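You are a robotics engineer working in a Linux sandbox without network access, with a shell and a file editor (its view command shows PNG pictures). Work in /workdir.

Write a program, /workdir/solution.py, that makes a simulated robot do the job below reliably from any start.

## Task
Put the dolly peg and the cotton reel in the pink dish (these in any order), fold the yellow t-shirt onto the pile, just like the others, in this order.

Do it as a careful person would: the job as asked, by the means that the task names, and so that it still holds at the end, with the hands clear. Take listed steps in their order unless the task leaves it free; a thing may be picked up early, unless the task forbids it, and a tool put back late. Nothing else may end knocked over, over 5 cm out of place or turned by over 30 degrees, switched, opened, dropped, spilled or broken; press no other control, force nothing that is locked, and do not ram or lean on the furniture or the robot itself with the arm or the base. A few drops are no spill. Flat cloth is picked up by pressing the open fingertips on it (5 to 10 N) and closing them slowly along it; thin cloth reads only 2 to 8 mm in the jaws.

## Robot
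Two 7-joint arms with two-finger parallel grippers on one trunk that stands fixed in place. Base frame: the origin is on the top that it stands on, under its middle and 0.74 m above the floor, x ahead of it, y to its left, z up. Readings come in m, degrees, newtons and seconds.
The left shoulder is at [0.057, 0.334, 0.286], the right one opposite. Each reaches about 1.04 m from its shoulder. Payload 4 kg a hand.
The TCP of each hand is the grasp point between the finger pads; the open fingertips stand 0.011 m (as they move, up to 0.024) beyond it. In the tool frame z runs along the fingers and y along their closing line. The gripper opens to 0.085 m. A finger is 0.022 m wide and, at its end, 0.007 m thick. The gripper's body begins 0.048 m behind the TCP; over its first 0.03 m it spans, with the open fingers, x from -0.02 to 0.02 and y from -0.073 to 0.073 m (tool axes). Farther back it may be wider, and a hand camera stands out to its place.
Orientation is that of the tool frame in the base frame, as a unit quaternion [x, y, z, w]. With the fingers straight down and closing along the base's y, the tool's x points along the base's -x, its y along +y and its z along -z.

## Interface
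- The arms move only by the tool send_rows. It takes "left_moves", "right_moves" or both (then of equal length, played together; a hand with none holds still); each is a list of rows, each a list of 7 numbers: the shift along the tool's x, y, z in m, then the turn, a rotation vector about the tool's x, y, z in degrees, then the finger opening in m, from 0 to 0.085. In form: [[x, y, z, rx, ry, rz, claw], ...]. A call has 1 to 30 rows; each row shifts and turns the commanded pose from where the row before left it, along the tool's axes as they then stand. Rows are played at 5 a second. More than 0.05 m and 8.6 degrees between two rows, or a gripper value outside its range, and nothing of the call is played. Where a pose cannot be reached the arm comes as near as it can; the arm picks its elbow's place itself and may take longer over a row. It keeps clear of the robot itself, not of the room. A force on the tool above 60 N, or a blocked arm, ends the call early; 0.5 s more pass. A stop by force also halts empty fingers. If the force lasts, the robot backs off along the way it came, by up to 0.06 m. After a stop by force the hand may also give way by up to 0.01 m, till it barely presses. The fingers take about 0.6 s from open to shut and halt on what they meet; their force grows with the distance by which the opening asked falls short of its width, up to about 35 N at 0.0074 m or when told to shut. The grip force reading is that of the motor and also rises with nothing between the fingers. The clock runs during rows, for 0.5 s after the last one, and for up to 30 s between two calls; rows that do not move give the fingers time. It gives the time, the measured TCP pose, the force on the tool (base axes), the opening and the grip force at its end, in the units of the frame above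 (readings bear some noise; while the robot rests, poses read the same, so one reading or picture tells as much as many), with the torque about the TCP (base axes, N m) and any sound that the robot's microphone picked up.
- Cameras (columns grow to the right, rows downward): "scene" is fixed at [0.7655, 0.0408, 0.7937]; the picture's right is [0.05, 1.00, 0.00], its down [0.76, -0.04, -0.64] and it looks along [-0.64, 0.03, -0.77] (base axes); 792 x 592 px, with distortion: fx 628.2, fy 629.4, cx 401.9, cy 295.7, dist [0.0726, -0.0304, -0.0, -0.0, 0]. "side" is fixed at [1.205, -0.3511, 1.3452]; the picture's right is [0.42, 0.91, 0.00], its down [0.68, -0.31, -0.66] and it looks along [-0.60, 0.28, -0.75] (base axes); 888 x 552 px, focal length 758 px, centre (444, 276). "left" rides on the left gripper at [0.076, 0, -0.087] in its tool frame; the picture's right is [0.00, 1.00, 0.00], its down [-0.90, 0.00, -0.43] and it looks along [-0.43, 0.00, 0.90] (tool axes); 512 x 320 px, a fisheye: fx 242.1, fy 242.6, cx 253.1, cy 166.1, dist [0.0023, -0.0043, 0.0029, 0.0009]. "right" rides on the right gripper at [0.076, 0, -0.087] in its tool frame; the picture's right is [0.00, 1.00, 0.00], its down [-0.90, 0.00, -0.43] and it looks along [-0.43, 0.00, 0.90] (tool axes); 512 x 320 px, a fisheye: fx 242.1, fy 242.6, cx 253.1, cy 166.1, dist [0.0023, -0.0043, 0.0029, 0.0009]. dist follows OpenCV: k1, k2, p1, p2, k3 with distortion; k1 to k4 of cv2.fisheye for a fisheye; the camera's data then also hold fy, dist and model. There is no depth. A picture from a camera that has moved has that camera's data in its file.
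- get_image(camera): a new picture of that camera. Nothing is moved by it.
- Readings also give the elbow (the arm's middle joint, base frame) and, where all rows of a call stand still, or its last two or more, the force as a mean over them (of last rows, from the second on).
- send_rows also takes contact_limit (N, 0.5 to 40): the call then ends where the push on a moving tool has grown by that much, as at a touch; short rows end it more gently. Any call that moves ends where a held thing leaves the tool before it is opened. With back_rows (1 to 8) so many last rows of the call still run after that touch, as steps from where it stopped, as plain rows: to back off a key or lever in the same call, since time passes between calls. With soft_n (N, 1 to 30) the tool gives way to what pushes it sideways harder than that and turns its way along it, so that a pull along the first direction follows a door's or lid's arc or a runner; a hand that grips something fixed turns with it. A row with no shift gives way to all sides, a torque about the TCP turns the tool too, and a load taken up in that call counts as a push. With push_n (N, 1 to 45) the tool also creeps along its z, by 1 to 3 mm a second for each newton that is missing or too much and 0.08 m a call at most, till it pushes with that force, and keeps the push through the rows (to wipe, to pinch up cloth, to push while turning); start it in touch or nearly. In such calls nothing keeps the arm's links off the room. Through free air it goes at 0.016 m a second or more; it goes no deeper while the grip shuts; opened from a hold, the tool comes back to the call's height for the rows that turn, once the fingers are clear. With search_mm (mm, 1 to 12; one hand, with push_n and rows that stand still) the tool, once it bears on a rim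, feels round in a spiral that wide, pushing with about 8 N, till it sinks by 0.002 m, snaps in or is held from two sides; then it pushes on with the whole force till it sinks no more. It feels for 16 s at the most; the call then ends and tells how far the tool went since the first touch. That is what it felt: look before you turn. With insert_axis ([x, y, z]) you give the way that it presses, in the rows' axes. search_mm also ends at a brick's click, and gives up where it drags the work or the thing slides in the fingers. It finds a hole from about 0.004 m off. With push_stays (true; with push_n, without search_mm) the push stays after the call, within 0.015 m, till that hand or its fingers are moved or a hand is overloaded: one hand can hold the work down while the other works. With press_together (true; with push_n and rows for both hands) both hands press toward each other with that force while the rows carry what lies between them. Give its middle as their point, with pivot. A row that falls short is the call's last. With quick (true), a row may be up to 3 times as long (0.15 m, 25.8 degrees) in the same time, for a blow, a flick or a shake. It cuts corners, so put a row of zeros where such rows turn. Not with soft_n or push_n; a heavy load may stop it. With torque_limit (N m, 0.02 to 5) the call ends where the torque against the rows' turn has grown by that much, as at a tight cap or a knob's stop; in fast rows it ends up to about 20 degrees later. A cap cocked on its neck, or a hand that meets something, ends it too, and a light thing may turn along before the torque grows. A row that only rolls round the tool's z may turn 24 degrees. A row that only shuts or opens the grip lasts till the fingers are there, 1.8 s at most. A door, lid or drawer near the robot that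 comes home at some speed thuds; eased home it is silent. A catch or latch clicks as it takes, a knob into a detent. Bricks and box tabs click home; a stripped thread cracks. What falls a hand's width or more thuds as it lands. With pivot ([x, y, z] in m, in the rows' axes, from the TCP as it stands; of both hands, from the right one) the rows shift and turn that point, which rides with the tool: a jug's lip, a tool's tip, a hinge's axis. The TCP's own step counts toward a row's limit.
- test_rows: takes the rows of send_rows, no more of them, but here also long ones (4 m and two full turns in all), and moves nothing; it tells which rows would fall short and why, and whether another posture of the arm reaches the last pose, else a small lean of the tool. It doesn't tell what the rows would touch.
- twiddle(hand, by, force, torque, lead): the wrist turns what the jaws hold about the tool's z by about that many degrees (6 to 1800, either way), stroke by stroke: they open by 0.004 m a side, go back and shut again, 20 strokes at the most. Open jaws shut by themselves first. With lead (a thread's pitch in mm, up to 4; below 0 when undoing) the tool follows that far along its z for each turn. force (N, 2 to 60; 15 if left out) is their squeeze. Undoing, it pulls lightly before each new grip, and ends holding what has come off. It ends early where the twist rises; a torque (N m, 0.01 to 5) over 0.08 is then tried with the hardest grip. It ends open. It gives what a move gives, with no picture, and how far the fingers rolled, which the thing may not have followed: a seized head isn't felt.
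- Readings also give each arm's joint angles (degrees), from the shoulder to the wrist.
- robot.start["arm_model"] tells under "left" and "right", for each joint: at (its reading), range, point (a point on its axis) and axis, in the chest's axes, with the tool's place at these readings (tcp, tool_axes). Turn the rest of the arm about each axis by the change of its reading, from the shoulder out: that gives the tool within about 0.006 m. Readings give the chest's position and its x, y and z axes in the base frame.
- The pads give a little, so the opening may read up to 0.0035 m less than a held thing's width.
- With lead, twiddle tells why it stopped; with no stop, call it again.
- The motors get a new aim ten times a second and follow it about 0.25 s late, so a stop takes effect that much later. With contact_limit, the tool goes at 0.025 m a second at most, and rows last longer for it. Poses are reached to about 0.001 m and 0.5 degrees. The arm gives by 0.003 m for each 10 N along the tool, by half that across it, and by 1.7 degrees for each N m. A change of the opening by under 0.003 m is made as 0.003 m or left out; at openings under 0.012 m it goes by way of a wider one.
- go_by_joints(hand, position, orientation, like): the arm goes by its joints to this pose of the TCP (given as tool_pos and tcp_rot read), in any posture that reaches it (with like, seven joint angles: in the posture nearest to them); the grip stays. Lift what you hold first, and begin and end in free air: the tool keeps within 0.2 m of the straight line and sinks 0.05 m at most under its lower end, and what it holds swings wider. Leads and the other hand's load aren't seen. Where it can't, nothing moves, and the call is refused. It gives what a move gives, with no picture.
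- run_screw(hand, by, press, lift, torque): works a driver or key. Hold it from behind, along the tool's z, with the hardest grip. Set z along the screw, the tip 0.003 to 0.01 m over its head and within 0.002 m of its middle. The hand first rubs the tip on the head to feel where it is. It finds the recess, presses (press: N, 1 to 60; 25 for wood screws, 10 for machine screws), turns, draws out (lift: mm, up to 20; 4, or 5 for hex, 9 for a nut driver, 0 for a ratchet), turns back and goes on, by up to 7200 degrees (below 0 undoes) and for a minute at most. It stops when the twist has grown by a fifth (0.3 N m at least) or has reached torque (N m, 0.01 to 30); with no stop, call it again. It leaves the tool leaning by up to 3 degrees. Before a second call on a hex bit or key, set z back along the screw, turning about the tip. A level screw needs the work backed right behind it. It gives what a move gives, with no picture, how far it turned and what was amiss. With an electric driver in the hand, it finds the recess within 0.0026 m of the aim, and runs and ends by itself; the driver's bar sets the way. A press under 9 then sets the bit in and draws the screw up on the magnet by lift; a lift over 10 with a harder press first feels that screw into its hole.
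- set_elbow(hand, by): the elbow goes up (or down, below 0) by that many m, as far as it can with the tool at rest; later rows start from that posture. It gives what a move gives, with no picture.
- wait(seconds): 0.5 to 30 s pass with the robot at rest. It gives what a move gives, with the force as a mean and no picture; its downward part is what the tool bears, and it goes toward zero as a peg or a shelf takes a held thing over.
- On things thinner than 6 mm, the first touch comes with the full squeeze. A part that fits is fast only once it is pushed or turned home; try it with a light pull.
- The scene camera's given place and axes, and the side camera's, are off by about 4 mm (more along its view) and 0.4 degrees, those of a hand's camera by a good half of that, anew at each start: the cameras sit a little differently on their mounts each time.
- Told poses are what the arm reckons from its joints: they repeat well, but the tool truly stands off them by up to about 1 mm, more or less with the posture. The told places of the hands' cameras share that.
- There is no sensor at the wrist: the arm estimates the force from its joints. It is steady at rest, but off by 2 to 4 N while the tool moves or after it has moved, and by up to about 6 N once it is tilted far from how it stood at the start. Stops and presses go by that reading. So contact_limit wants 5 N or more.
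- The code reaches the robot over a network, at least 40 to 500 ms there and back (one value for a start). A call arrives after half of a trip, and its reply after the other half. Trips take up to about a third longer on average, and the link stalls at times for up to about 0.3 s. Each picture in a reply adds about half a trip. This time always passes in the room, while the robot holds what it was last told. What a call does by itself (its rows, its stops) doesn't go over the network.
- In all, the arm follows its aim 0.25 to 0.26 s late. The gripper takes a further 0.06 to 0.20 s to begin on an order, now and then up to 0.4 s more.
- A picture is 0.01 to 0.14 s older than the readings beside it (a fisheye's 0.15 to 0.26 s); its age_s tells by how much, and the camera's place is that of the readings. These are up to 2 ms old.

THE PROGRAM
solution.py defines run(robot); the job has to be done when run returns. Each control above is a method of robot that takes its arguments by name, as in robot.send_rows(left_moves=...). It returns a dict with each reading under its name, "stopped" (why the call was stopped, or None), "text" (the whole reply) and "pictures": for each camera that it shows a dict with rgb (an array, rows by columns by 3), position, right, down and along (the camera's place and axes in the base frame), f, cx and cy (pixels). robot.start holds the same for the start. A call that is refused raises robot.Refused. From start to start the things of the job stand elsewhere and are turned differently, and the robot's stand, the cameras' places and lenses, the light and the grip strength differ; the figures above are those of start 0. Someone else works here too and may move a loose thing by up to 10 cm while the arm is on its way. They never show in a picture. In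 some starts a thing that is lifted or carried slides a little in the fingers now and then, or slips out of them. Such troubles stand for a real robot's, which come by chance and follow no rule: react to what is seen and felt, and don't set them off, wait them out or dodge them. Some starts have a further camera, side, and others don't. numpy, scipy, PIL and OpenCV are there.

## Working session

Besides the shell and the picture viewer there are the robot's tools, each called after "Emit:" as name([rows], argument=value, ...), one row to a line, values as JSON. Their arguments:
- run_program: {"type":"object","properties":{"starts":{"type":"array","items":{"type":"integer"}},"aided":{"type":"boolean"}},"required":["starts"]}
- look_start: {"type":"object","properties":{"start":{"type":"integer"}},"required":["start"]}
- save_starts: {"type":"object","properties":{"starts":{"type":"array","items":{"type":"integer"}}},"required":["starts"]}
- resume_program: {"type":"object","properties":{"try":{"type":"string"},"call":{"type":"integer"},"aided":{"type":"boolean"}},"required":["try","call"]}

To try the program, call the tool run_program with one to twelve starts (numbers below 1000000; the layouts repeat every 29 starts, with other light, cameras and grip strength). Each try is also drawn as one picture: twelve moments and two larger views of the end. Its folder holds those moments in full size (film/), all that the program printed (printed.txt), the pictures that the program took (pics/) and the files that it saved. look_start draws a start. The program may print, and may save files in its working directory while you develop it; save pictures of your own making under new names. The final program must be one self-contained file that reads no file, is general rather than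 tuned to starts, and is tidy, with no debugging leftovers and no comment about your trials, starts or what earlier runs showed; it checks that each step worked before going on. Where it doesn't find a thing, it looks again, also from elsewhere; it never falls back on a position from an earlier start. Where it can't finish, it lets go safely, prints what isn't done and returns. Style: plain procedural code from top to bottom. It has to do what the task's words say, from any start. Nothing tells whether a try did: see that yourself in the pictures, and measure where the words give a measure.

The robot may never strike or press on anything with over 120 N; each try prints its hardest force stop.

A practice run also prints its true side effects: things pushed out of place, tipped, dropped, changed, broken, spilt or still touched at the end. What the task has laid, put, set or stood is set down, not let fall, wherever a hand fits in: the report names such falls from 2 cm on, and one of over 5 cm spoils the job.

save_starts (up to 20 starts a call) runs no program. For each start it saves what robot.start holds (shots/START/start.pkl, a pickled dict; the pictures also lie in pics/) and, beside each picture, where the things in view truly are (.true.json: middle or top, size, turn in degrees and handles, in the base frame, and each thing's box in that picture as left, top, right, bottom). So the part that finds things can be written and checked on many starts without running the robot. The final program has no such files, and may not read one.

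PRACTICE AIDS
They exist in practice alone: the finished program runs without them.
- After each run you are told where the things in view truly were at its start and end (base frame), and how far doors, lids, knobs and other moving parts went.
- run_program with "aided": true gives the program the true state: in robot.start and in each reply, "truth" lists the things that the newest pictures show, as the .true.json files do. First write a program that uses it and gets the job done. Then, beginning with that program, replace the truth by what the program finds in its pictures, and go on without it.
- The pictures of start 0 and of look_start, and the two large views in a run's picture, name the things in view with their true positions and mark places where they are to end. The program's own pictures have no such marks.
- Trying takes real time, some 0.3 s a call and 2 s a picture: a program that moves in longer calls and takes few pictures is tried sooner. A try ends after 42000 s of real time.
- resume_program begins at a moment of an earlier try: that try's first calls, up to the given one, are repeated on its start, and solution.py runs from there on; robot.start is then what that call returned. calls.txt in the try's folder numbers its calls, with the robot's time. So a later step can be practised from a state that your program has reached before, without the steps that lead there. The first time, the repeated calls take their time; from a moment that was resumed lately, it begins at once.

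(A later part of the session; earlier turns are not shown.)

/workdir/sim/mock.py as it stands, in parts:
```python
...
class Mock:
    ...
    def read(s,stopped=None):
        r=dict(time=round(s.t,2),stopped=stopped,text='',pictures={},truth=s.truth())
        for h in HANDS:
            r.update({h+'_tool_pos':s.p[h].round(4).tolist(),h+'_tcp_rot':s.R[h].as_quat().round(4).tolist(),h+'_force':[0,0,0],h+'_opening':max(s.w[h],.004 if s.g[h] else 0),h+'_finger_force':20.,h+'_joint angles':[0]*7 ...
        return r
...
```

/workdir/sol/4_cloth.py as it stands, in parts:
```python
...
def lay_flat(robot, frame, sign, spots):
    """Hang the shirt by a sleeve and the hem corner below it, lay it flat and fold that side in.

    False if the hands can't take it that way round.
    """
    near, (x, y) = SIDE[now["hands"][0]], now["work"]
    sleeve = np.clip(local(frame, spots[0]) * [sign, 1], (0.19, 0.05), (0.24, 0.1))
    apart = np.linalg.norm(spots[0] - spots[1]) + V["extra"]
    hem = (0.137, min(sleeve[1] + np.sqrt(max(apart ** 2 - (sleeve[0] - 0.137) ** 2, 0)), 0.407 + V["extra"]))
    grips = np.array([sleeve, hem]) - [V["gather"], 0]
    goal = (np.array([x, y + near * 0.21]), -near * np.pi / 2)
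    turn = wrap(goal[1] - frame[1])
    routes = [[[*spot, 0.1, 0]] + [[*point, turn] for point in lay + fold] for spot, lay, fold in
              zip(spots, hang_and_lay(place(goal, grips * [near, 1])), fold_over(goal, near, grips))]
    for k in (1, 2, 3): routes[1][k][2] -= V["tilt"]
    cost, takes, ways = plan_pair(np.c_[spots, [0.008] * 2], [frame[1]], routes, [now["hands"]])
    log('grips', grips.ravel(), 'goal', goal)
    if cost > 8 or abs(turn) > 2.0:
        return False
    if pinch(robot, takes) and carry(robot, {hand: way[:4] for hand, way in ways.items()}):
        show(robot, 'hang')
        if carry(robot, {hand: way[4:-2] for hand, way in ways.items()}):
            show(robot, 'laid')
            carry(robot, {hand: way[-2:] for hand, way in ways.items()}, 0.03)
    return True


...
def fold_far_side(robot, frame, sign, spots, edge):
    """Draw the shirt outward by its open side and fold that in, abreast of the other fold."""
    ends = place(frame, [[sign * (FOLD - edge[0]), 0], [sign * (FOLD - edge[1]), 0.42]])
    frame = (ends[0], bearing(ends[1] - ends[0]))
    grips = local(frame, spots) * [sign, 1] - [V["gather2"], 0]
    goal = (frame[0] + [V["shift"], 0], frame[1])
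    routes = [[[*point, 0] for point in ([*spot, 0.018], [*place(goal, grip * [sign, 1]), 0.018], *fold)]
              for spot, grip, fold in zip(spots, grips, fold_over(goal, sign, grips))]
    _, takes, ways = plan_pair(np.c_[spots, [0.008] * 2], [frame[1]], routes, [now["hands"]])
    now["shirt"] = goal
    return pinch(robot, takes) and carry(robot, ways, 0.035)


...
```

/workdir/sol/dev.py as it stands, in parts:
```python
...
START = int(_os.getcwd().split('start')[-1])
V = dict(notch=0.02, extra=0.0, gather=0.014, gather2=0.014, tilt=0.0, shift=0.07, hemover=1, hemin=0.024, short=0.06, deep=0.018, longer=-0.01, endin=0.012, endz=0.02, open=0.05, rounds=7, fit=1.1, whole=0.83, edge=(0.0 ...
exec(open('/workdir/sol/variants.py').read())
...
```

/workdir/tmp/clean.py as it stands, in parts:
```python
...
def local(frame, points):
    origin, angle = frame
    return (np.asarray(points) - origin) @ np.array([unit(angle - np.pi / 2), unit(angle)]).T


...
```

```bash
cd /workdir; cat sol/1_motion.py sol/2_sight.py
```

```text
"""Put the dolly peg and the cotton reel in the dish, then fold the t-shirt onto the pile.

A hand's pose is [x, y, z, heading, lean x, lean y]: the place of the shut fingertips, the
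direction of the hand's camera (the jaws close across it) and how the fingers lean from
straight down, in radians. A flat thing's frame is (origin, angle of its second axis).
"""
import cv2
import numpy as np
from scipy.spatial.transform import Rotation

HANDS = ("left", "right")
OTHER = {"left": "right", "right": "left"}
SIDE = {"left": 1.0, "right": -1.0}
SHOULDER = {"left": np.array([0.06, 0.334, 0.286]), "right": np.array([0.06, -0.334, 0.286])}
TRUNK = np.array([-0.03, 0.0])
UPPER_ARM, FOREARM, HAND, TIP = 0.4208, 0.3143, 0.334, 0.024

# Balls that stand for a hand: place in the tool frame from the fingertips, and radius.
HAND_BALLS = np.array([
    [0, 0, -0.02, 0.02], [0, 0.035, -0.08, 0.03], [0, -0.035, -0.08, 0.03],
    [0, 0, -0.14, 0.045], [0, 0, -0.2, 0.045], [0, 0, -0.27, 0.048], [0, 0, -HAND, 0.052],
    [0.076, 0, -0.115, 0.022], [0.055, 0.02, -0.2, 0.033], [0.055, -0.02, -0.2, 0.033]])
RADII = np.r_[HAND_BALLS[:, 3], [0.046] * 4, [0.056], [0.046] * 4, [0.056], [0.047] * 4]
PITCHES = np.radians(np.arange(-52, 53, 4))

now = {}  # what is known at present: readings, grips, pictures and the things found


# ---------------------------------------------------------------- geometry

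def unit(angle):
    return np.array([np.cos(angle), np.sin(angle)])


def bearing(vector):
    return np.arctan2(vector[1], vector[0])


def wrap(angle, period=2 * np.pi):
    return (angle + period / 2) % period - period / 2


def place(frame, points):
    """Base coordinates of points given across and along a flat thing."""
    origin, angle = frame
    return origin + np.asarray(points) @ np.array([unit(angle - np.pi / 2), unit(angle)])


def local(frame, points):
    origin, angle = frame
    return (np.asarray(points) - origin) @ np.array([unit(angle - np.pi / 2), unit(angle)]).T


def rectangle(size):
    return np.array([[1, 1], [1, -1], [-1, -1], [-1, 1]]) * np.array(size) / 2


def gap_to(frame, size, points):
    """How far points lie outside a rectangle (below zero inside it)."""
    out = np.abs(local(frame, points)) - np.array(size) / 2
    return np.linalg.norm(np.maximum(out, 0), axis=-1) + np.minimum(out.max(axis=-1), 0)


# ---------------------------------------------------------------- the arms

def rotation(poses):
    poses = np.atleast_2d(poses)
    zero = np.zeros(len(poses))
    lean = Rotation.from_rotvec(np.c_[poses[:, 5], -poses[:, 4], zero])
    return lean * Rotation.from_quat(np.c_[np.cos(poses[:, 3] / 2), np.sin(poses[:, 3] / 2), zero, zero])


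def note(reply):
    """Keep the readings of a reply, with each hand's pose in this program's terms."""
    now["reply"] = reply
    for hand in HANDS:
        turn = Rotation.from_quat(reply[hand + "_tcp_rot"])
        axis = turn.apply([0, 0, 1])
        tip = np.array(reply[hand + "_tool_pos"]) + TIP * axis
        lean = np.arccos(np.clip(-axis[2], -1, 1)) * unit(bearing(axis))
        camera = (Rotation.from_rotvec([-lean[1], lean[0], 0]) * turn).apply([1, 0, 0])
        outward = bearing(tip - HAND * axis - SHOULDER[hand])
        now[hand] = np.r_[tip, outward + wrap(bearing(camera) - outward), lean]
    return reply


def skeleton(hand, poses):
    """Centres of the balls that stand for an arm with its elbow up, for each pose."""
    poses = np.atleast_2d(poses)
    axes = rotation(poses).as_matrix()
    balls = poses[:, None, :3] + np.einsum("nij,kj->nki", axes, HAND_BALLS[:, :3])
    shoulder, wrist = SHOULDER[hand], balls[:, 6]
    span = wrist - shoulder
    flat, far = np.linalg.norm(span[:, :2], axis=1) + 1e-9, np.linalg.norm(span, axis=1)
    opening = (UPPER_ARM ** 2 + far ** 2 - FOREARM ** 2) / (2 * UPPER_ARM * far)
    rise = np.arctan2(span[:, 2], flat) + np.arccos(np.clip(opening, -1, 1))
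    elbow = shoulder + UPPER_ARM * np.c_[span[:, :2] * (np.cos(rise) / flat)[:, None], np.sin(rise)]
    share = np.arange(1, 6)[None, :, None] / 5
    column = shoulder * np.c_[np.ones((4, 2)), [0.75, 0.5, 0.25, 0.05]]
    return np.concatenate([balls, wrist[:, None] + (elbow - wrist)[:, None] * share,
                           elbow[:, None] + (shoulder - elbow)[:, None] * share,
                           np.broadcast_to(column, (len(poses), 4, 3))], axis=1)


def strain(hand, poses, other_pose=None):
    """Cost of poses for nearing a joint limit, the robot, the table or a wall; 1 is tight."""
    poses = np.atleast_2d(poses)
    balls = skeleton(hand, poses)
    wrist, elbow = balls[:, 6], balls[:, 14]
    span = wrist - SHOULDER[hand]
    far = np.linalg.norm(span, axis=1)
    forearm, (camera, _, fingers) = (wrist - elbow) / FOREARM, rotation(poses).as_matrix().transpose(2, 0, 1)
    bend = np.arccos(np.clip(np.sum(forearm * fingers, axis=1), -1, 1))
    outward = np.arctan2(span[:, 1], span[:, 0])
    droop = np.sum(np.cross(forearm, fingers)[:, :2] * unit(outward + np.pi / 2).T, axis=1)
    twist = np.arctan2(np.sum(np.cross(camera, forearm) * fingers, axis=1), np.sum(camera * forearm, axis=1))
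    roll = poses[:, 3] - outward
    roll += wrap(twist - roll) * np.clip(droop / 0.3, 0, 1)
    excess = [(far - 0.70) / 0.022, (0.29 - far) / 0.025, (bend - 1.85) / 0.14, (0.25 - droop) / 0.4,
              (0.16 - np.linalg.norm(span[:, :2], axis=1)) / 0.06, (np.abs(roll) - 2.5) / 0.4]
    cost = sum(np.maximum(term, 0) ** 2 for term in excess)

    def crowding(gaps, wanted):
        return np.maximum(1 - gaps.reshape(len(poses), -1).min(axis=1) / wanted, 0) ** 2

    def between(mine, fixed, radii):
        squares = (mine ** 2).sum(-1)[..., None] + (fixed ** 2).sum(-1) - 2 * mine @ fixed.T
        return np.sqrt(np.maximum(squares, 0)) - RADII[:mine.shape[1], None] - radii

    moving, radii = balls[:, :19], RADII[:19]
    others = skeleton(OTHER[hand], now[OTHER[hand]] if other_pose is None else other_pose)[0]
    cost += 3 * crowding(between(moving, others, RADII), 0.05)
    cost += 3 * crowding(between(balls[:, :10], balls[0, 19:], RADII[19:]), 0.035)
    cost += 3 * crowding(np.linalg.norm(moving[..., :2] - TRUNK, axis=2) - radii - 0.035, 0.04)
    cost += 3 * crowding(moving[:, 1:, 2] - radii[1:], 0.025)
    low, high = now["room"]
    inside = np.minimum(moving[..., :2] - low, high - moving[..., :2]).min(axis=2)
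    return cost + 3 * crowding(inside - radii, 0.03)


def easiest(hand, poses, other_pose=None, extra=0.0):
    """The least strained of some poses, upright ones first, and its cost."""
    poses = np.asarray(poses)
    cost = strain(hand, poses, other_pose) + 0.6 * (poses[:, 4:] ** 2).sum(axis=1) + extra
    return poses[np.argmin(cost)].copy(), cost.min()


def level_poses(point, headings, pitches=PITCHES):
    """Poses at a point that keep both fingertips equally high, either way round."""
    return np.array([[*point, heading, *(pitch * unit(heading))]
                     for given in headings for heading in wrap(given, np.pi) + np.pi * np.array([-1, 0, 1])
                     for pitch in pitches])


def relax(hand, pose, before, other_pose):
    """The pose with the lean, not far from the one before, that eases the arm most."""
    steps = np.radians([-27, -19, -12, -7, -3, 0, 3, 7, 12, 19, 27])
    change = np.stack(np.meshgrid(steps, steps), axis=-1).reshape(-1, 2)
    poses = np.c_[np.tile(pose[:4], (len(change), 1)), before[4:6] + change]
    return easiest(hand, poses, other_pose, 0.6 * (change ** 2).sum(axis=1))[0]


def plan(ways, start=None):
    """Poses and openings, close together, along the hands' ways.

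    A way is a list of (target, opening). A target is [x, y, z], with a heading, or with a
    heading and a lean; None keeps the pose or the opening.
    """
    last = {hand: np.r_[(start or now)[hand], now["grip"][hand]] for hand in HANDS}
    track = [dict(last)]
    for leg in zip(*ways.values()):
        begin, goal, given = dict(last), {}, {}
        for hand, (target, opening) in zip(ways, leg):
            target = last[hand][:6] if target is None else np.asarray(target, float)
            goal[hand] = np.r_[target, last[hand][len(target):6], last[hand][6] if opening is None else opening]
            given[hand] = len(target) == 6
        parts = max(max(np.linalg.norm(goal[hand][:3] - begin[hand][:3]) / 0.08,
                        abs(goal[hand][3] - begin[hand][3]) / 0.5, 1) for hand in ways)
        for share in np.linspace(0, 1, int(np.ceil(parts)) + 1)[1:]:
            ahead = {hand: begin[hand] + share * (goal[hand] - begin[hand]) for hand in ways}
            for hand in ways:
                pose = ahead[hand][:6]
                if not given[hand]:
                    pose = relax(hand, pose, last[hand], last[OTHER[hand]][:6])
                elif share < 1 and strain(hand, pose, last[OTHER[hand]][:6])[0] > 0.6:
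                    pose = relax(hand, pose, pose, last[OTHER[hand]][:6])
                last[hand] = np.r_[pose, goal[hand][6]]
            track.append(dict(last))
    return {hand: np.array([step[hand] for step in track]) for hand in ways}


def in_rows(tracks, pace):
    """The tracks in steps that fit a row, and the rows for these steps."""
    rows_needed = 0
    for track in tracks.values():
        turns = rotation(track)
        tcp = track[:, :3] - TIP * turns.apply([0, 0, 1])
        rows_needed = np.maximum(rows_needed, np.maximum(
            np.linalg.norm(np.diff(tcp, axis=0), axis=1) / pace, (turns[:-1].inv() * turns[1:]).magnitude() / 0.135))
    clock = np.r_[0, np.cumsum(rows_needed + 1e-3)]
    ticks = np.linspace(0, clock[-1], int(np.ceil(clock[-1])) + 1)
    steps, rows = {}, {}
    for hand, track in tracks.items():
        poses = np.array([np.interp(ticks, clock, column) for column in track[:, :6].T]).T
        steps[hand] = np.c_[poses, track[np.minimum(np.searchsorted(clock, ticks), len(track) - 1), 6]]
        turns = rotation(poses)
        shifts = turns[:-1].inv().apply(np.diff(poses[:, :3] - TIP * turns.apply([0, 0, 1]), axis=0))
        rows[hand] = np.c_[shifts, np.degrees((turns[:-1].inv() * turns[1:]).as_rotvec()), steps[hand][1:, 6]]
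    return steps, rows


def move(robot, ways, pace=0.045, **options):
    """Play the ways of one or both hands, passing over steps out of reach; true if they got to their ends."""
    tracks = plan(ways)
    for _ in range(8):
        steps, rows = in_rows(tracks, pace)
        reply = note(robot.send_rows(**{hand + "_moves": rows[hand][:30].tolist() for hand in ways}, **options))
        misses = sum(np.linalg.norm((steps[hand][1:31, :6] - now[hand]) * [1, 1, 1, 0.05, 0.05, 0.05], axis=1)
                     for hand in ways)
        short = misses[-1] > 0.012 * len(ways)
        reached = 1 + np.argmin(misses) if short else len(misses)
        for hand in ways:
            now["grip"][hand] = steps[hand][reached, 6]
        last = len(steps[hand]) - 1
        if reply["stopped"] or reached == last:
            return not reply["stopped"] and not short
        tracks = {hand: np.vstack([np.r_[now[hand], now["grip"][hand]], steps[hand][min(reached + 1 + 3 * short, last):]])
                  for hand in ways}
    return False


def set_grip(robot, openings, **options):
    """Stand still and take each hand through its list of openings."""
    rows = {hand + "_moves": [[0, 0, 0, 0, 0, 0, float(width)] for width in widths]
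            for hand, widths in openings.items()}
    for hand, widths in openings.items():
        now["grip"][hand] = widths[-1]
    return not note(robot.send_rows(**rows, **options))["stopped"]


def width_in(hand):
    return now["reply"][hand + "_opening"]


def raised(pose, by):
    return np.asarray(pose, float) + np.r_[0, 0, by, np.zeros(len(pose) - 3)]


def at_height(pose, height):
    return raised(pose, height - pose[2])


def rest_pose(hand):
    return np.array([0.38, SIDE[hand] * 0.26, 0.36, 0.0, 0.0, 0.0])


def stand_up(robot, hand):
    """Bring a free hand to its rest pose, with the elbow up and the camera outward."""
    pose = rest_pose(hand)
    note(robot.go_by_joints(hand=hand, position=raised(pose, TIP)[:3].tolist(),
                            orientation=rotation(pose).as_quat()[0].tolist(),
                            like=[SIDE[hand] * 13, 0, 0, 95, 0, 85, -SIDE[hand] * 13]))


def wound_up(hand):
    """Whether the wrist of a hand that points down has rolled over."""
    angles = now["reply"][hand + "_joint angles"]
    return abs(angles[4]) > 90 or angles[5] < 0


# ---------------------------------------------------------------- seeing

# Hue from, hue to (0 to 180) and least saturation, once the table is made grey.
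COLOURS = {"yellow": (19, 34, 140), "pink": (150, 178, 45), "teal": (70, 96, 70),
           "blue": (97, 125, 55), "wood": (8, 28, 50), "any": (0, 180, 60)}
TABLE_SIZE = (0.71, 1.39)


def pixels_of(picture, points):
    """Where points fall in a hand camera's picture, and whether they are in view."""
    ray = points - np.asarray(picture["position"], np.float32)
    x, y, z = (ray @ np.asarray(picture[axis], np.float32) for axis in ("right", "down", "along"))
    off = np.hypot(x, y) + 1e-9
    angle = np.arctan2(off, z)
    scale = angle * np.polyval([*picture["dist"][::-1], 1], angle ** 2) / off
    column, row = x * scale * picture["f"] + picture["cx"], y * scale * picture["fy"] + picture["cy"]
    height, width = picture["rgb"].shape[:2]
    seen = (angle < 1.05) & (column > 1) & (column < width - 2) & (row > 1) & (row < height - 2)
    return column.astype(np.float32), row.astype(np.float32), seen


def take_picture(robot, hand):
    """A hand camera's picture with the table made grey and the robot's own parts marked."""
    picture = dict(robot.get_image(camera=hand)["pictures"][hand])
    rgb = picture["rgb"].astype(np.float32)
    if hand not in now["gain"]:
        patch = np.stack(np.meshgrid(np.arange(0.12, 0.43, 0.01), SIDE[hand] * np.arange(-0.2, 0.38, 0.01), [0]), -1)
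        column, row, seen = pixels_of(picture, patch.reshape(-1, 3))
        samples = rgb[row[seen].astype(int), column[seen].astype(int)]
        dimmest = samples.min(axis=1)
        now["gain"][hand] = 190 / np.median(samples[dimmest >= np.percentile(dimmest, 75)], axis=0)
    picture["rgb"] = np.clip(rgb * now["gain"][hand], 0, 255).astype(np.uint8)
    hsv = cv2.cvtColor(cv2.blur(picture["rgb"], (3, 3)), cv2.COLOR_RGB2HSV)
    hidden = (hsv[..., 2] < 75) & (hsv[..., 1] < 110)
    _, labels = cv2.connectedComponents(cv2.morphologyEx(hidden.astype(np.uint8), cv2.MORPH_OPEN, np.ones((3, 3))))
    hidden = cv2.dilate((hidden & np.isin(labels, labels[-3][labels[-3] > 0])).astype(np.uint8), np.ones((7, 7)))
    pose, half = now[hand], width_in(hand) / 2
    for sign in (1, -1):
        finger = np.array([[x, sign * y, z] for x in (-0.013, 0.013) for y in (half - 0.002, half + 0.011)
                           for z in (0.002, -0.05)])
        column, row, _ = pixels_of(picture, pose[:3] + rotation(pose).apply(finger))
        cv2.fillConvexPoly(hidden, cv2.convexHull(np.c_[column, row].astype(np.int32)), 1)
    balls = np.r_[skeleton(OTHER[hand], now[OTHER[hand]])[0], skeleton(hand, pose)[0, 15:]]
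    for centre, radius in zip(balls, np.r_[RADII, RADII[15:]]):
        ray = centre - picture["position"]
        if ray @ picture["along"] > 0.2 * np.linalg.norm(ray):
            side = np.cross(ray, picture["down"])
            rim = np.array([side, np.cross(ray, side)])
            rim = unit(np.arange(0, 6.28, 0.4)).T @ (rim / np.linalg.norm(rim, axis=1)[:, None])
            column, row, _ = pixels_of(picture, centre + 1.1 * radius * rim)
            cv2.fillPoly(hidden, [np.c_[column, row].astype(np.int32)], 1)
    picture["hidden"] = hidden
    return picture


def from_above(picture, centre, reach, height, cell):
    """The picture laid onto a level plane around a centre; rows run along x, columns along y."""
    reach = np.broadcast_to(reach, 2)
    x, y = (np.arange(c - r, c + r, cell, dtype=np.float32) for c, r in zip(centre, reach))
    points = np.stack(np.broadcast_arrays(x[:, None], y[None], np.float32(height)), axis=-1)
    column, row, seen = pixels_of(picture, points)
    rgb = cv2.remap(picture["rgb"], column, row, cv2.INTER_LINEAR)
    seen &= cv2.remap(picture["hidden"], column, row, cv2.INTER_NEAREST) == 0
    low, high = now["table"]
    on_table = ((points[..., :2] > low) & (points[..., :2] < high)).all(axis=-1)
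    return {"rgb": rgb, "hsv": cv2.cvtColor(rgb, cv2.COLOR_RGB2HSV), "xy": points[..., :2],
            "seen": seen, "known": seen & on_table, "cell": cell}


def coloured(view, *names):
    hue, saturation, value = np.moveaxis(view["hsv"], -1, 0)
    mask = np.zeros(hue.shape, bool)
    for name in names:
        first, last, least = COLOURS[name]
        mask |= (hue >= first) & (hue <= last) & (saturation >= least)
    return mask & (value > 35) & (saturation > 125 - 0.4 * value) & view["known"]


def grown(view, mask, by):
    size = 2 * max(int(round(abs(by) / view["cell"])), 1) + 1
    disc = cv2.getStructuringElement(cv2.MORPH_ELLIPSE, (size, size))
    return (cv2.dilate if by > 0 else cv2.erode)(mask.astype(np.uint8), disc) > 0


def blobs(view, mask, least_area):
    """The connected parts of a mask that are large enough, largest first."""
    count, labels, stats, _ = cv2.connectedComponentsWithStats(mask.astype(np.uint8))
    order = sorted(range(1, count), key=lambda k: -stats[k, cv2.CC_STAT_AREA])
    return [labels == k for k in order if stats[k, cv2.CC_STAT_AREA] * view["cell"] ** 2 >= least_area]


def box_of(points):
    """Frame (second axis along the longer side) and size of the least rectangle round points."""
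    centre, size, degrees = cv2.minAreaRect(np.asarray(points * 1000, np.float32))
    angle = np.radians(degrees + (90 if size[1] > size[0] else 0))
    return (np.array(centre) / 1000, angle), np.sort(size) / 1000


def painted(view, outline):
    """The mask of an outline given in base coordinates."""
    mask = np.zeros(view["known"].shape, np.uint8)
    corners = (outline - view["xy"][0, 0])[:, ::-1] / view["cell"]
    return cv2.fillPoly(mask, [np.round(corners * 8).astype(np.int32)], 1, shift=3) > 0


def overlap(view, mask, outline):
    shape = painted(view, outline) & view["known"]
    return (shape & mask).sum() / max((shape | mask).sum(), 1)


def match(view, mask, outline, angles, traced=0):
    """The frame in which an outline covers a mask best, and how well (up to 1).

    With traced, only the rim along so many of the outline's first points counts.
    """
    cell = view["cell"]
    evidence = cv2.GaussianBlur(np.where(mask, 1.0, -1.0 * view["known"]).astype(np.float32), (0, 0), 0.004 / cell)
    best = (-np.inf, None)
    for angle in angles:
        corners = place((np.zeros(2), angle), outline) / cell
        low = np.floor(corners.min(axis=0) - 0.03 / cell)
        stamp, rim = np.zeros((2, *(corners.max(axis=0) + 0.03 / cell - low + 1).astype(int)), np.uint8)
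        corners = np.round((corners - low)[:, ::-1] * 8).astype(np.int32)
        stamp = cv2.fillPoly(stamp, [corners], 255, cv2.LINE_AA, 3).astype(np.float32) / 255
        if traced:
            stamp = (2 * stamp - 1) * cv2.polylines(rim, [corners[:traced]], False, 1, int(0.05 / cell), shift=3)
        score = cv2.filter2D(evidence, -1, stamp / np.abs(stamp).sum(), anchor=(0, 0), borderType=cv2.BORDER_CONSTANT)
        spot = np.unravel_index(np.argmax(score), score.shape)
        if score[spot] > best[0]:
            best = (score[spot], (view["xy"][spot] - low * cell, angle))
    return best[1], best[0] if traced else overlap(view, mask, place(best[1], outline))


def edge_profile(views, axis, band):
    """Places along an axis and how sharp a long, straight edge runs across each."""
    profiles = []
    for view in views:
        shade = cv2.GaussianBlur(np.log(view["rgb"].astype(np.float32) + 10), (0, 0), 0.7)
        step = np.roll(shade, 2, axis) - np.roll(shade, -2, axis)
        step -= (np.roll(step, 4, axis) + np.roll(step, -4, axis)) / 2
        plain = grown(view, view["seen"] & ~coloured(view, "yellow", "pink", "teal"), -0.025)
        across = view["xy"][..., 1 - axis]
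        usable = plain & (across > band[0]) & (across < band[1])
        median = np.ma.median(np.ma.masked_where(np.dstack([~usable] * 3), step), axis=1 - axis)
        strength = np.ma.sqrt((median ** 2).sum(axis=-1))
        profiles.append(np.ma.masked_where(usable.sum(axis=1 - axis) * view["cell"] < 0.2, strength))
    places = np.moveaxis(views[0]["xy"][..., axis], axis, 0)[:, 0]
    return places.astype(float), np.ma.stack(profiles).mean(axis=0).filled(0)


def measure_table(pictures):
    """Keep the corners of the table's top, and of the room that the arms may use over it."""
    now["table"] = (np.full(2, -np.inf), np.full(2, np.inf))
    views = [from_above(picture, (0.25, 0), (0.5, 1.15), 0, 0.004) for picture in pictures]
    x, sharp = edge_profile(views, 0, (-0.35, 0.35))
    edges = np.flatnonzero((x > 0.3) & (sharp > 0.07))
    front = x[edges[0] + np.argmax(sharp[edges[0]:edges[0] + 7])] if len(edges) else 0.5
    y, sharp = edge_profile(views, 1, (front - 0.55, front - 0.01))
    pairs = np.sqrt(sharp + 0.01)
    pairs = pairs[:, None] * pairs * (np.abs(y - y[:, None] - TABLE_SIZE[1]) < 0.018) * (y[:, None] < -0.37) * (y > 0.37)
    right, left = y[list(np.unravel_index(np.argmax(pairs), pairs.shape))]
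    floor = np.mean([coloured(view, "wood")[view["xy"][..., 0] > front].sum() for view in views]) * 0.004 ** 2
    now["table"] = (np.array([front - TABLE_SIZE[0], right]), np.array([front, left]))
    now["room"] = (now["table"][0] - 0.02, now["table"][1] + [0.25 if floor > 0.02 else 0.02, 0.03])
```

```bash
cd /workdir; cat sol/3_things.py; ls runs; ls sim; cat sim/two.sh sim/go2.py; cat tmp/mv.py; cat tmp/grid.py
```

```text
# ---------------------------------------------------------------- finding things

DISH_SIZE, DISH_RIM = (0.10, 0.15), 0.035
PILE_SIZE, PILE_TOP = (0.168, 0.208), 0.042
HEIGHT = {"peg": 0.008, "reel": 0.021, "dish": DISH_RIM, "pile": PILE_TOP, "shirt": 0.025}
POSTS = np.array([SHOULDER["left"][:2], SHOULDER["right"][:2], TRUNK])
POST_RADIUS = 0.052


def survey(robot):
    """Raise both hands, measure the table and keep the pictures for finding things."""
    for hand in sorted(HANDS, key=lambda name: SIDE[name] * now[name][1]):
        stand_up(robot, hand)
    for outward in (False, True):
        low, high = now["table"]
        extent = {"left": high[1], "right": -low[1]}
        ways = {hand: [([0.42, SIDE[hand] * (max(extent[hand] - 0.4, 0.1) if outward else 0.26), 0.38, 0], 0.0)]
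                for hand in HANDS}
        move(robot, ways)
        now["pictures"] += [take_picture(robot, hand) for hand in HANDS]
        measure_table(now["pictures"])
    rest(robot, HANDS)


def rest(robot, hands):
    hands = [hand for hand in hands if np.abs(now[hand] - rest_pose(hand)).max() > 0.02]
    if hands:
        move(robot, {hand: [(at_height(now[hand][:3], max(now[hand][2], 0.14)), None), (rest_pose(hand), None)]
                     for hand in hands})


def spot(picture, name, centre, reach, cell):
    """Frame of a thing in one picture and how fully it shows, or None."""
    view = from_above(picture, centre, reach, HEIGHT[name], cell)
    if name in ("peg", "reel"):
        large = sum(blobs(view, coloured(view, "yellow", "pink", "teal"), 0.003), np.zeros_like(view["known"])) > 0
        mask = coloured(view, "wood", "blue", "yellow") & ~grown(view, large, 0.005)
        mask = grown(view, grown(view, grown(view, mask, 0.003), -0.006), 0.003) & grown(view, view["known"], -0.004)
        found = []
        for blob in blobs(view, mask, 0.0005):
            frame, size = box_of(view["xy"][blob])
            blue = (blob & coloured(view, "blue")).sum() / blob.sum()
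            low, high = now["table"]
            if (frame[0] < low + [0.08, 0.012]).any() or (frame[0] > high - 0.008).any() or size[1] > 0.13:
                continue
            if "dish" in now and gap_to(now["dish"], DISH_SIZE, frame[0]) < 0:
                continue
            if name == "peg" and blue < 0.05 and size[1] > 0.06 and size[0] < 0.03:
                found.append((frame, 1 - abs(size[1] - 0.096) * 10 - abs(size[0] - 0.016) * 20))
            if name == "reel" and 0.022 < size[0] < 0.05 and (blue > 0.05 or size[1] < 0.065):
                found.append((frame, 0.8 + min(blue, 0.2) - abs(size[0] - 0.034) * 20))
        return max(found, key=lambda entry: entry[1], default=None)
    colour = {"dish": "pink", "pile": "teal", "shirt": "yellow"}[name]
    parts = blobs(view, coloured(view, colour), 0.002 if name == "dish" else 0.008)
    if not parts:
        return None
    mask = grown(view, grown(view, parts[0], 0.02), -0.02)
    frame, size = box_of(view["xy"][mask])
    if name == "shirt":
        return frame, (grown(view, mask, 0.01) & view["known"]).sum() / grown(view, mask, 0.01).sum()
    view = from_above(picture, frame[0], 0.2, HEIGHT[name], 0.002)
    mask = grown(view, grown(view, coloured(view, colour), 0.004), -0.004)
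    if name == "dish":
        points = view["xy"][grown(view, mask, -0.003)]
        mask = painted(view, cv2.convexHull(points.astype(np.float32))[:, 0]) & view["known"] | mask if len(points) else mask
    outline = rectangle(DISH_SIZE if name == "dish" else PILE_SIZE)
    frame, _ = match(view, mask, outline, np.radians(np.arange(0, 180, 9)))
    frame, fit = match(view, mask, outline, frame[1] + np.radians(np.arange(-6, 6.1, 1.5)))
    shape = painted(view, place(frame, outline))
    return frame, fit * (shape & view["known"]).sum() / shape.sum()


def look_pose(hand, point, height, other_pose=None):
    """Pose in which a hand's camera stands about that high over a point, and its cost."""
    outward = bearing(point[:2] - SHOULDER[hand][:2])
    poses = []
    for heading in outward + np.radians([0, -30, 30, -60, 60]):
        for lean in ([0.0, 0.0], *(np.radians(tilt) * unit(outward) for tilt in (-30, -15, 15, 30, 45))):
            pose = np.r_[0, 0, 0, heading, lean]
            gaze, camera = rotation(pose).apply([[-0.2, 0, 0.98], [0.076, 0, -0.111]])
            pose[:3] = np.r_[point[:2], 0] - gaze * height - camera
            poses.append(pose)
    return easiest(hand, poses, other_pose, 0.1 * (np.array(poses)[:, 3] - outward) ** 2)


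def look_at(robot, hand, point, height):
    pose, cost = look_pose(hand, point, height)
    if cost < 1.5:
        first = [(at_height(now[hand][:3], 0.13), None)] if now[hand][2] < 0.09 else []
        move(robot, {hand: first + [(pose, 0.0)]})
    return take_picture(robot, hand)


def nearest_hand(point):
    return "left" if point[1] > 0 else "right"


def find(robot, name):
    """Frame of a thing, from the pictures at hand or from new ones, checked by a near look."""
    low, high = now["table"]
    lookouts = [(x, y) for x in (0.3, 0.08) for y in np.linspace(low[1] + 0.2, high[1] - 0.2, 4)]
    pictures = now["pictures"]
    for lookout in [None, *lookouts]:
        if lookout is not None:
            rest(robot, [OTHER[nearest_hand(lookout)]])
            pictures = [look_at(robot, nearest_hand(lookout), np.array(lookout), 0.45)]
        found = [spot(picture, name, (low + high) / 2, (high - low) / 2, 0.003) for picture in pictures]
        for frame, _ in sorted(filter(None, found), key=lambda entry: -entry[1])[:2]:
            hand = nearest_hand(frame[0])
            rest(robot, [OTHER[hand]])
            for _ in range(3):
                picture = look_at(robot, hand, frame[0], 0.3 if name in ("peg", "reel", "dish") else 0.42)
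                near = spot(picture, name, frame[0], 0.25, 0.002)
                if near is None:
                    break
                moved, frame = np.linalg.norm(near[0][0] - frame[0]), near[0]
                log('near', name, near)
                if near[1] > 0.55 and moved < 0.05:
                    now["latest"] = picture
                    return frame
    return None


def find_pile(robot):
    """The pile's frame, with its second axis running from the collar to the fold."""
    frame = find(robot, "pile")
    if frame is None:
        return None
    view = from_above(now["latest"], frame[0], 0.18, PILE_TOP, 0.0015)
    shade = np.log(view["rgb"][..., 1].astype(np.float32) + 5)
    lines = np.abs(cv2.GaussianBlur(shade, (0, 0), 1.5) - cv2.GaussianBlur(shade, (0, 0), 5))
    inner = grown(view, coloured(view, "teal"), -0.014)
    across, along = np.moveaxis(local(frame, view["xy"]), -1, 0)
    marks = [lines[inner & (np.abs(across) < 0.055) & (sign * along > 0.04)].mean() for sign in (-1, 1)]
    return frame[0], frame[1] + (0 if marks[0] > marks[1] else np.pi)


# ---------------------------------------------------------------- the peg, the reel and the dish

# Place in the dish (across, along), opening to come down with, and the width in the jaws.
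SMALL = {"reel": ((0.017, 0.027), 0.058, 0.031), "peg": ((-0.017, -0.008), 0.042, 0.015)}
CARRY_HEIGHT = 0.053


def plan_carry(name, frame, dish, hands=HANDS):
    """Hand and poses to take a small thing and to set it in the dish, with the same pitch."""
    view = from_above(now["latest"], frame[0], 0.1, 0.015, 0.004)
    clutter = view["xy"][coloured(view, "any")]
    clutter = clutter[gap_to(frame, (0.03, 0.11) if name == "peg" else (0.055, 0.055), clutter) > 0]
    grasps = [frame[1]] if name == "peg" else np.radians(np.arange(0, 180, 15))
    sets = [dish[1]] if name == "peg" else dish[1] + np.radians([60, 75, 90, 105, 120])
    choices = []
    for hand in hands:
        for pitch in np.radians(np.arange(-45, 46, 7.5)):
            takes = level_poses([*frame[0], 0.004], grasps, [pitch])
            fingers = frame[0] + 0.034 * np.array([unit(takes[:, 3] + turn).T for turn in (np.pi / 2, -np.pi / 2)])
            room = np.linalg.norm(fingers[:, :, None] - clutter, axis=-1).min(axis=(0, 2), initial=1)
            idle = rest_pose(OTHER[hand])
            take, cost = easiest(hand, takes, idle, np.maximum(1 - room / 0.025, 0) ** 2 * 2 + 0.02 * takes[:, 3] ** 2)
            puts = level_poses([*place(dish, SMALL[name][0]), 0.009], sets, [pitch])
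            put, more = easiest(hand, puts, idle, 0.03 * (puts[:, 3] - take[3]) ** 2)
            choices.append((cost + more + 0.8 * (hand != nearest_hand(frame[0] + dish[0])), hand, take, put))
    return min(choices, key=lambda choice: choice[0])[1:]


def follow(pose, old, new):
    """A pose carried along with a thing from one frame to another."""
    turn = new[1] - old[1]
    lean = np.linalg.norm(pose[4:]) * unit(bearing(pose[4:]) + turn)
    return np.r_[place(new, local(old, pose[:2])), pose[2], pose[3] + turn, lean]


def same_way(frame, like):
    """A symmetric thing's frame, turned by half a turn if that brings it nearer to another."""
    return frame[0], like[1] + wrap(frame[1] - like[1], np.pi)


def contents(picture, dish):
    """Area of the wood and thread that show inside the dish."""
    view = from_above(picture, dish[0], 0.12, 0.015, 0.0015)
    inside = gap_to(dish, DISH_SIZE, view["xy"]) < -0.004
    return (grown(view, coloured(view, "wood", "blue", "yellow"), -0.0015) & inside).sum() * view["cell"] ** 2


def find_dish(robot):
    """Measure the dish anew and keep its frame."""
    frame = None
    if "dish" in now:
        hand = nearest_hand(now["dish"][0])
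        now["latest"] = look_at(robot, hand, now["dish"][0], 0.3)
        found = spot(now["latest"], "dish", now["dish"][0], 0.25, 0.002)
        frame = found[0] if found and found[1] > 0.75 else None
    frame = frame or find(robot, "dish")
    if frame is not None:
        now["dish"] = same_way(frame, now.get("dish", frame))
    return frame is not None


def take_small(robot, name, frame):
    """Grasp the peg or the reel; gives the hand and the pose to set it down in, or None."""
    opening, width = SMALL[name][1:]
    hand, take, put = plan_carry(name, frame, now["dish"])
    rest(robot, [OTHER[hand]])
    for height in (0.13, 0.06):
        move(robot, {hand: [(at_height(take, height), opening)]})
        now["latest"] = take_picture(robot, hand)
        seen = spot(now["latest"], name, frame[0], 0.16, 0.001)
        if seen is None or np.linalg.norm(seen[0][0] - frame[0]) > 0.02:
            return None
        if height > 0.1:
            frame = seen[0]
            _, take, put = plan_carry(name, frame, now["dish"], [hand])
    move(robot, {hand: [(take, opening)]}, contact_limit=12)
    if now[hand][2] < 0.012:
        set_grip(robot, {hand: [0.0, 0.0]})
        if width - 0.008 < width_in(hand) < width + 0.014:
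            return hand, put
        set_grip(robot, {hand: [opening]})
    move(robot, {hand: [(at_height(now[hand], 0.13), None)]})
    return None


def set_in_dish(robot, name, hand, put):
    """Carry what the hand holds low over the table and set it down in the dish."""
    width = width_in(hand)
    over = at_height(put, CARRY_HEIGHT)
    move(robot, {hand: [(at_height(now[hand], CARRY_HEIGHT), None)]}, pace=0.02)
    for _ in range(3):
        if width_in(hand) < width - 0.007:
            break
        move(robot, {hand: [(over, None)]}, pace=0.03)
        seen = spot(take_picture(robot, hand), "dish", now["dish"][0], 0.25, 0.002)
        if seen and np.linalg.norm(seen[0][0] - now["dish"][0]) < 0.012:
            break
        move(robot, {hand: [(raised(over, 0.12), None)]}, pace=0.03)
        seen = spot(take_picture(robot, hand), "dish", now["dish"][0], 0.3, 0.002)
        if seen and seen[1] > 0.5:
            dish = same_way(seen[0], now["dish"])
            put, over = follow(put, now["dish"], dish), follow(over, now["dish"], dish)
            now["dish"] = dish
    if width_in(hand) > width - 0.007:
        move(robot, {hand: [(put, None)]}, contact_limit=7)
    set_grip(robot, {hand: [width + 0.011] * 2})
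    move(robot, {hand: [(at_height(now[hand], 0.07), None), (at_height(now[hand], 0.13), 0.0)]}, pace=0.025)


def put_in_dish(robot, name):
    """Put the peg or the reel in the dish and see that it lies there."""
    for _ in range(6):
        if not find_dish(robot):
            return False
        before = contents(now["latest"], now["dish"])
        frame = find(robot, name)
        if frame is None:
            return False
        held = take_small(robot, name, frame)
        if held:
            set_in_dish(robot, name, *held)
            rest(robot, [held[0]])
            if find_dish(robot) and contents(now["latest"], now["dish"]) > before + 0.0003:
                return True
        rest(robot, HANDS)
        now["pictures"] = [take_picture(robot, hand) for hand in HANDS] + now["pictures"][2:]
    return False


def dish_way_gap(start, goal, obstacles):
    """Least gap between the dish, sliding from one frame to another, and some points."""
    frames = [(start[0] + s * (goal[0] - start[0]), start[1] + s * (goal[1] - start[1])) for s in np.linspace(0.15, 1, 7)]
    return min(min(gap_to(frame, DISH_SIZE, POSTS).min() - POST_RADIUS,
                   gap_to(frame, DISH_SIZE, obstacles).min(initial=1)) for frame in frames)


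def plan_slide(goals, costs):
    """Hand, rim grip and goal for sliding the dish to the best of some frames."""
    dish, choices = now["dish"], []
    for goal, cost in zip(goals, costs):
        for hand in HANDS:
            for rim, along in (((0.047, -0.025), 0), ((-0.047, -0.025), 0), ((0.01, -0.072), np.pi / 2)):
                grips = level_poses([*place(dish, rim), 0.022], [dish[1] + along], np.radians([-30, -15, 0, 15, 30]))
                idle = rest_pose(OTHER[hand])
                middle = ((dish[0] + goal[0]) / 2, (dish[1] + goal[1]) / 2)
                later = sum(strain(hand, [follow(grip, dish, frame) for grip in grips], idle) for frame in (middle, goal))
                grip, total = easiest(hand, grips, idle, later + 0.03 * grips[:, 3] ** 2)
                choices.append((cost + total + 0.8 * (hand != nearest_hand(dish[0] + goal[0])), hand, grip, goal))
    return min(choices, key=lambda choice: choice[0])[1:]


def slide_dish(robot, goals, costs):
    """Slide the dish by its rim to one of some frames and see that it got there."""
    for _ in range(4):
        hand, grip, goal = plan_slide(goals, costs)
        rest(robot, [OTHER[hand]])
        move(robot, {hand: [(at_height(grip, 0.14), 0.026)]})
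        seen = spot(take_picture(robot, hand), "dish", now["dish"][0], 0.25, 0.002)
        if seen and np.linalg.norm(seen[0][0] - now["dish"][0]) < 0.01:
            move(robot, {hand: [(at_height(grip, 0.055), None)]})
            if move(robot, {hand: [(grip, None)]}, contact_limit=8):
                set_grip(robot, {hand: [0.012, 0.0, 0.0]})
                move(robot, {hand: [(raised(follow(grip, now["dish"], goal), 0.001), None)]}, pace=0.018)
                now["dish"] = (goal[0] + now[hand][:2] - follow(grip, now["dish"], goal)[:2], goal[1])
                set_grip(robot, {hand: [0.024] * 2})
            move(robot, {hand: [(at_height(now[hand], 0.07), None), (at_height(now[hand], 0.13), 0.0)]}, pace=0.025)
        rest(robot, [hand])
        if not find_dish(robot):
            return False
        if np.linalg.norm(now["dish"][0] - goal[0]) < 0.02 and abs(now["dish"][1] - goal[1]) < 0.2:
            return True
    return False


def make_room(robot, zone, obstacles):
    """Slide the dish out of the zone (frame and size) where the shirt will be spread."""
    dish, (low, high) = now["dish"], now["table"]
    rim = rectangle(DISH_SIZE)
    if gap_to(*zone, place(dish, rim)).min() > 0.03:
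        return True
    options = []
    for x in np.arange(0.1, high[0], 0.025):
        for y in np.arange(low[1] + 0.05, high[1], 0.025):
            for turn in np.radians([0, -30, 30, -60, 60, -90, 90]):
                goal = (np.array([x, y]), dish[1] + turn)
                corners = place(goal, rim)
                if (corners > low + 0.012).all() and (corners < high - 0.012).all():
                    clear = min(gap_to(*zone, corners).min(), 0.07)
                    options.append((25 * (0.07 - clear) + np.linalg.norm(goal[0] - dish[0]) + 0.1 * abs(turn), goal))
    options.sort(key=lambda option: option[0])
    free = []
    for cost, goal in options:
        fresh = all(np.linalg.norm(goal[0] - other[0]) + 0.07 * abs(goal[1] - other[1]) > 0.05 for _, other in free)
        if fresh and dish_way_gap(dish, goal, obstacles) > 0.012:
            free.append((cost, goal))
            if len(free) == 20:
                break
    return bool(free) and slide_dish(robot, [goal for _, goal in free], [cost for cost, _ in free])
003_start13
004_start13
005_start1
005_start10
005_start11
005_start12
005_start2
005_start22
005_start24
005_start3
005_start5
005_start6
005_start8
005_start9
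006_start100
006_start129
006_start13
006_start158
006_start187
006_start216
006_start245
006_start274
006_start42
006_start71
007_start2
008_start8
009_start0
009_start1
009_start10
009_start11
009_start13
009_start2
009_start22
009_start26
009_start3
009_start4
009_start6
009_start8
010_start0
010_start1
010_start10
010_start13
010_start2
010_start22
010_start29
010_start3
010_start31
011_start0
011_start1
011_start10
011_start12
011_start13
011_start2
011_start22
011_start3
011_start5
011_start6
011_start7
011_start9
cloth.py
go.py
go2.py
go3.py
heap0.npy
jit.py
many.sh
mock.py
t1.py
t2.py
two.sh
cd /workdir/sim; prog=$1; shift
for n in "$@"; do timeout 560 python $prog $n > ../tmp/m$n.txt 2>&1 & done; wait
for n in "$@"; do echo "== $n"; uniq ../tmp/m$n.txt | cut -c1-200 | tail -6; grep -E "^SHOW|^STEP|^pair|STRAIN|^grips|^transfer|^END|Error|line " ../tmp/mock/x_start$n/log.txt | sed -e "s/{'centre.*//" | cut -c1-200; done
import sys,os
from mock import *
from mont import mont
n=int(sys.argv[1])
d=f'/workdir/tmp/mock/x_start{n}';os.makedirs(d,exist_ok=True);os.chdir(d);os.system('rm -f *')
G={};exec(compile(open('/workdir/solution.py').read(),'/workdir/solution.py','exec'),G);now=G['now']
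m=Mock(n,c=float(os.environ.get('C',.024)));t=time.time()
for k in('dolly peg','cotton reel','pink dish'): m.L.pop(k,None)
def _run(robot):
    G['begin'](robot);G['survey'](robot);p=G['find_pile'](robot);now['pile']=(p[0],np.pi*(n%29 in(10,11))+G['wrap'](p[1],np.pi));G['choose_work_place']()
    sg=G['SIDE'][now['hands'][0]];x,y=now['work'];m.flat(np.array([x,y+sg*.21]),-sg*90,int(os.environ.get('UP',1)));U=m.cl.U
    X=m.cl.X;k=X[:,0]<x-.09;X[k,0]=2*(x-.09)-X[k,0];X[k,2]=.012;m.cl.advance(300)
    now['pictures']=[G['take_picture'](robot,h) for h in HANDS]
    G['shirt'](robot)
G['_run']=_run;G['run'](m);print('sim %.0f real %.0f calls %d'%(m.t,time.time()-t,m.calls))
if m.film: mont(m.film[-48:],'film.png',8,250)
import sys,glob,cv2
from mont import mont
from crop import crop
ims=[]
for s in sys.argv[1].split(','):
    for f in sorted(glob.glob(f'/workdir/tmp/mock/x_start{s}/v*.png')):
        if 'top' in f: a=cv2.imread(f);lab=a[-30:,:360].copy();a=a[40:-40,40:-40].copy();a[-30:]=lab;ims.append(a)
        elif not glob.glob(f.replace('cam','top')): ims.append(crop(f,300))
mont(ims[:64],'g.png',8,200)
import sys,glob,cv2,numpy as np
# grid.py batch out width starts tags
b,out,w=sys.argv[1],sys.argv[2],int(sys.argv[3]);starts=sys.argv[4].split(',');tags=sys.argv[5].split(',')
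rows=[]
for s in starts:
    row=[]
    for t in tags:
        t,_,k=t.partition(':')
        f=sorted(glob.glob(f'/workdir/runs/{b}_start{s}/v*_{t}.png'));im=np.full((w,w,3),60,'u1')
        if f and int(k or 0)<len(f):
            a=cv2.imread(f[int(k or 0)])
            if 'top' in t: m=int(a.shape[0]*.1);lab=a[-30:,:250].copy();a=a[m:-m,m:-m].copy();a[-30:,:250]=lab
            sc=w/max(a.shape[:2]);a=cv2.resize(a,None,fx=sc,fy=sc,interpolation=cv2.INTER_AREA)[:w,:w];im[:a.shape[0],:a.shape[1]]=a
        cv2.putText(im,s,(3,14),0,.5,(255,0,255),2);row.append(im)
    rows.append(np.hstack(row))
cv2.imwrite(out,np.vstack(rows))
```

```bash
cd /workdir; python - <<'E'
import re
p='sol/4_cloth.py';s=open(p).read()
s=s.replace('''grips = np.array([sleeve, hem]) - [V["gather"], 0]''','''grips = np.array([sleeve, hem]) - np.c_[V["gather"], (0, 0)]''')
s=s.replace('''grips = local(frame, spots) * [sign, 1] - [V["gather2"], 0]''','''grips = local(frame, spots) * [sign, 1] - np.c_[V["gather2"], (0, 0)]''')
open(p,'w').write(s)
p='sol/dev.py';s=open(p).read()
s=s.replace("gather=0.014, gather2=0.014","gather=(0.032, 0.02), gather2=(0.02, 0.016)")
open(p,'w').write(s)
p='tmp/mv.py';s=open(p).read()
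s=s.replace("a[-30:]=lab","a[-30:,:360]=lab")
open(p,'w').write(s)
E
sh sol/build.sh; sh sim/two.sh go2.py 0 2
```

```text
== 0
sim 94 real 15 calls 37
SHOW look 0.67 0.90 1 0.032 0.102 
pair 0.07 left [ 0.467  0.148  0.008 -1.518  0.    -0.   ] -> [ 0.274  0.153  0.018 -1.571] right [ 0.367 -0.164  0.008 -1.518  0.    -0.   ] -> [ 0.208 -0.165  0.018 -1.571]
grips [0.183 0.077 0.117 0.395] goal (array([0.265, 0.23 ]), -1.5707963267948966)
SHOW hang 
SHOW laid 
SHOW look 0.82 0.91 0 0.084 0.057 
pair 0.06 left [ 0.467  0.115  0.008 -1.595 -0.    -0.   ] -> [ 0.309  0.121  0.018 -1.595] right [ 0.354 -0.206  0.008  1.547  0.     0.   ] -> [ 0.402 -0.205  0.018  1.547]
STEP fold_sides True
SHOW strip 0.211 0.414 0.95 
pair 0.22 left [ 0.263 -0.194  0.012 -3.119  0.07   0.002] -> [ 0.262  0.14   0.028 -3.119] right [ 0.413 -0.204  0.012  0.023  0.     0.   ] -> [0.412 0.143 0.028 0.023]
STEP fold_in_half True
SHOW packet 0.232 0.201 0.99 
transfer 0.10
SHOW over 
STEP put_on_pile True
SHOW end 0.194 0.276 0.75 
END [-0.008  0.02 ] -19.21750640869139
== 2
sim 91 real 16 calls 35
SHOW look 0.75 0.89 1 0.063 0.079 
pair 0.12 right [ 0.467 -0.514  0.008 -1.623 -0.    -0.   ] -> [ 0.272 -0.517  0.018 -1.571] left [ 0.399 -0.199  0.008 -1.623 -0.    -0.   ] -> [ 0.208 -0.203  0.018 -1.571]
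grips [0.181 0.077 0.117 0.39 ] goal (array([ 0.265, -0.594]), 1.5707963267948966)
SHOW hang 
SHOW laid 
SHOW look 0.80 0.97 0 0.081 0.088 
pair 0.09 right [ 0.468 -0.514  0.008 -1.553  0.    -0.   ] -> [ 0.312 -0.518  0.018 -1.553] left [ 0.387 -0.183  0.008 -1.553  0.    -0.   ] -> [ 0.377 -0.184  0.018 -1.553]
STEP fold_sides True
SHOW strip 0.170 0.412 0.99 
pair 0.40 right [ 0.378 -0.172  0.012  0.    -0.14  -0.   ] -> [ 0.378 -0.516  0.028  0.   ] left [ 0.252 -0.174  0.012 -3.142 -0.     0.   ] -> [ 0.252 -0.516  0.028 -3.142]
STEP fold_in_half True
SHOW packet 0.191 0.200 0.99 
transfer 0.19
SHOW over 
STEP put_on_pile True
SHOW end 0.232 0.163 0.78 
END [0.003 0.117] -9.698747634887685
```

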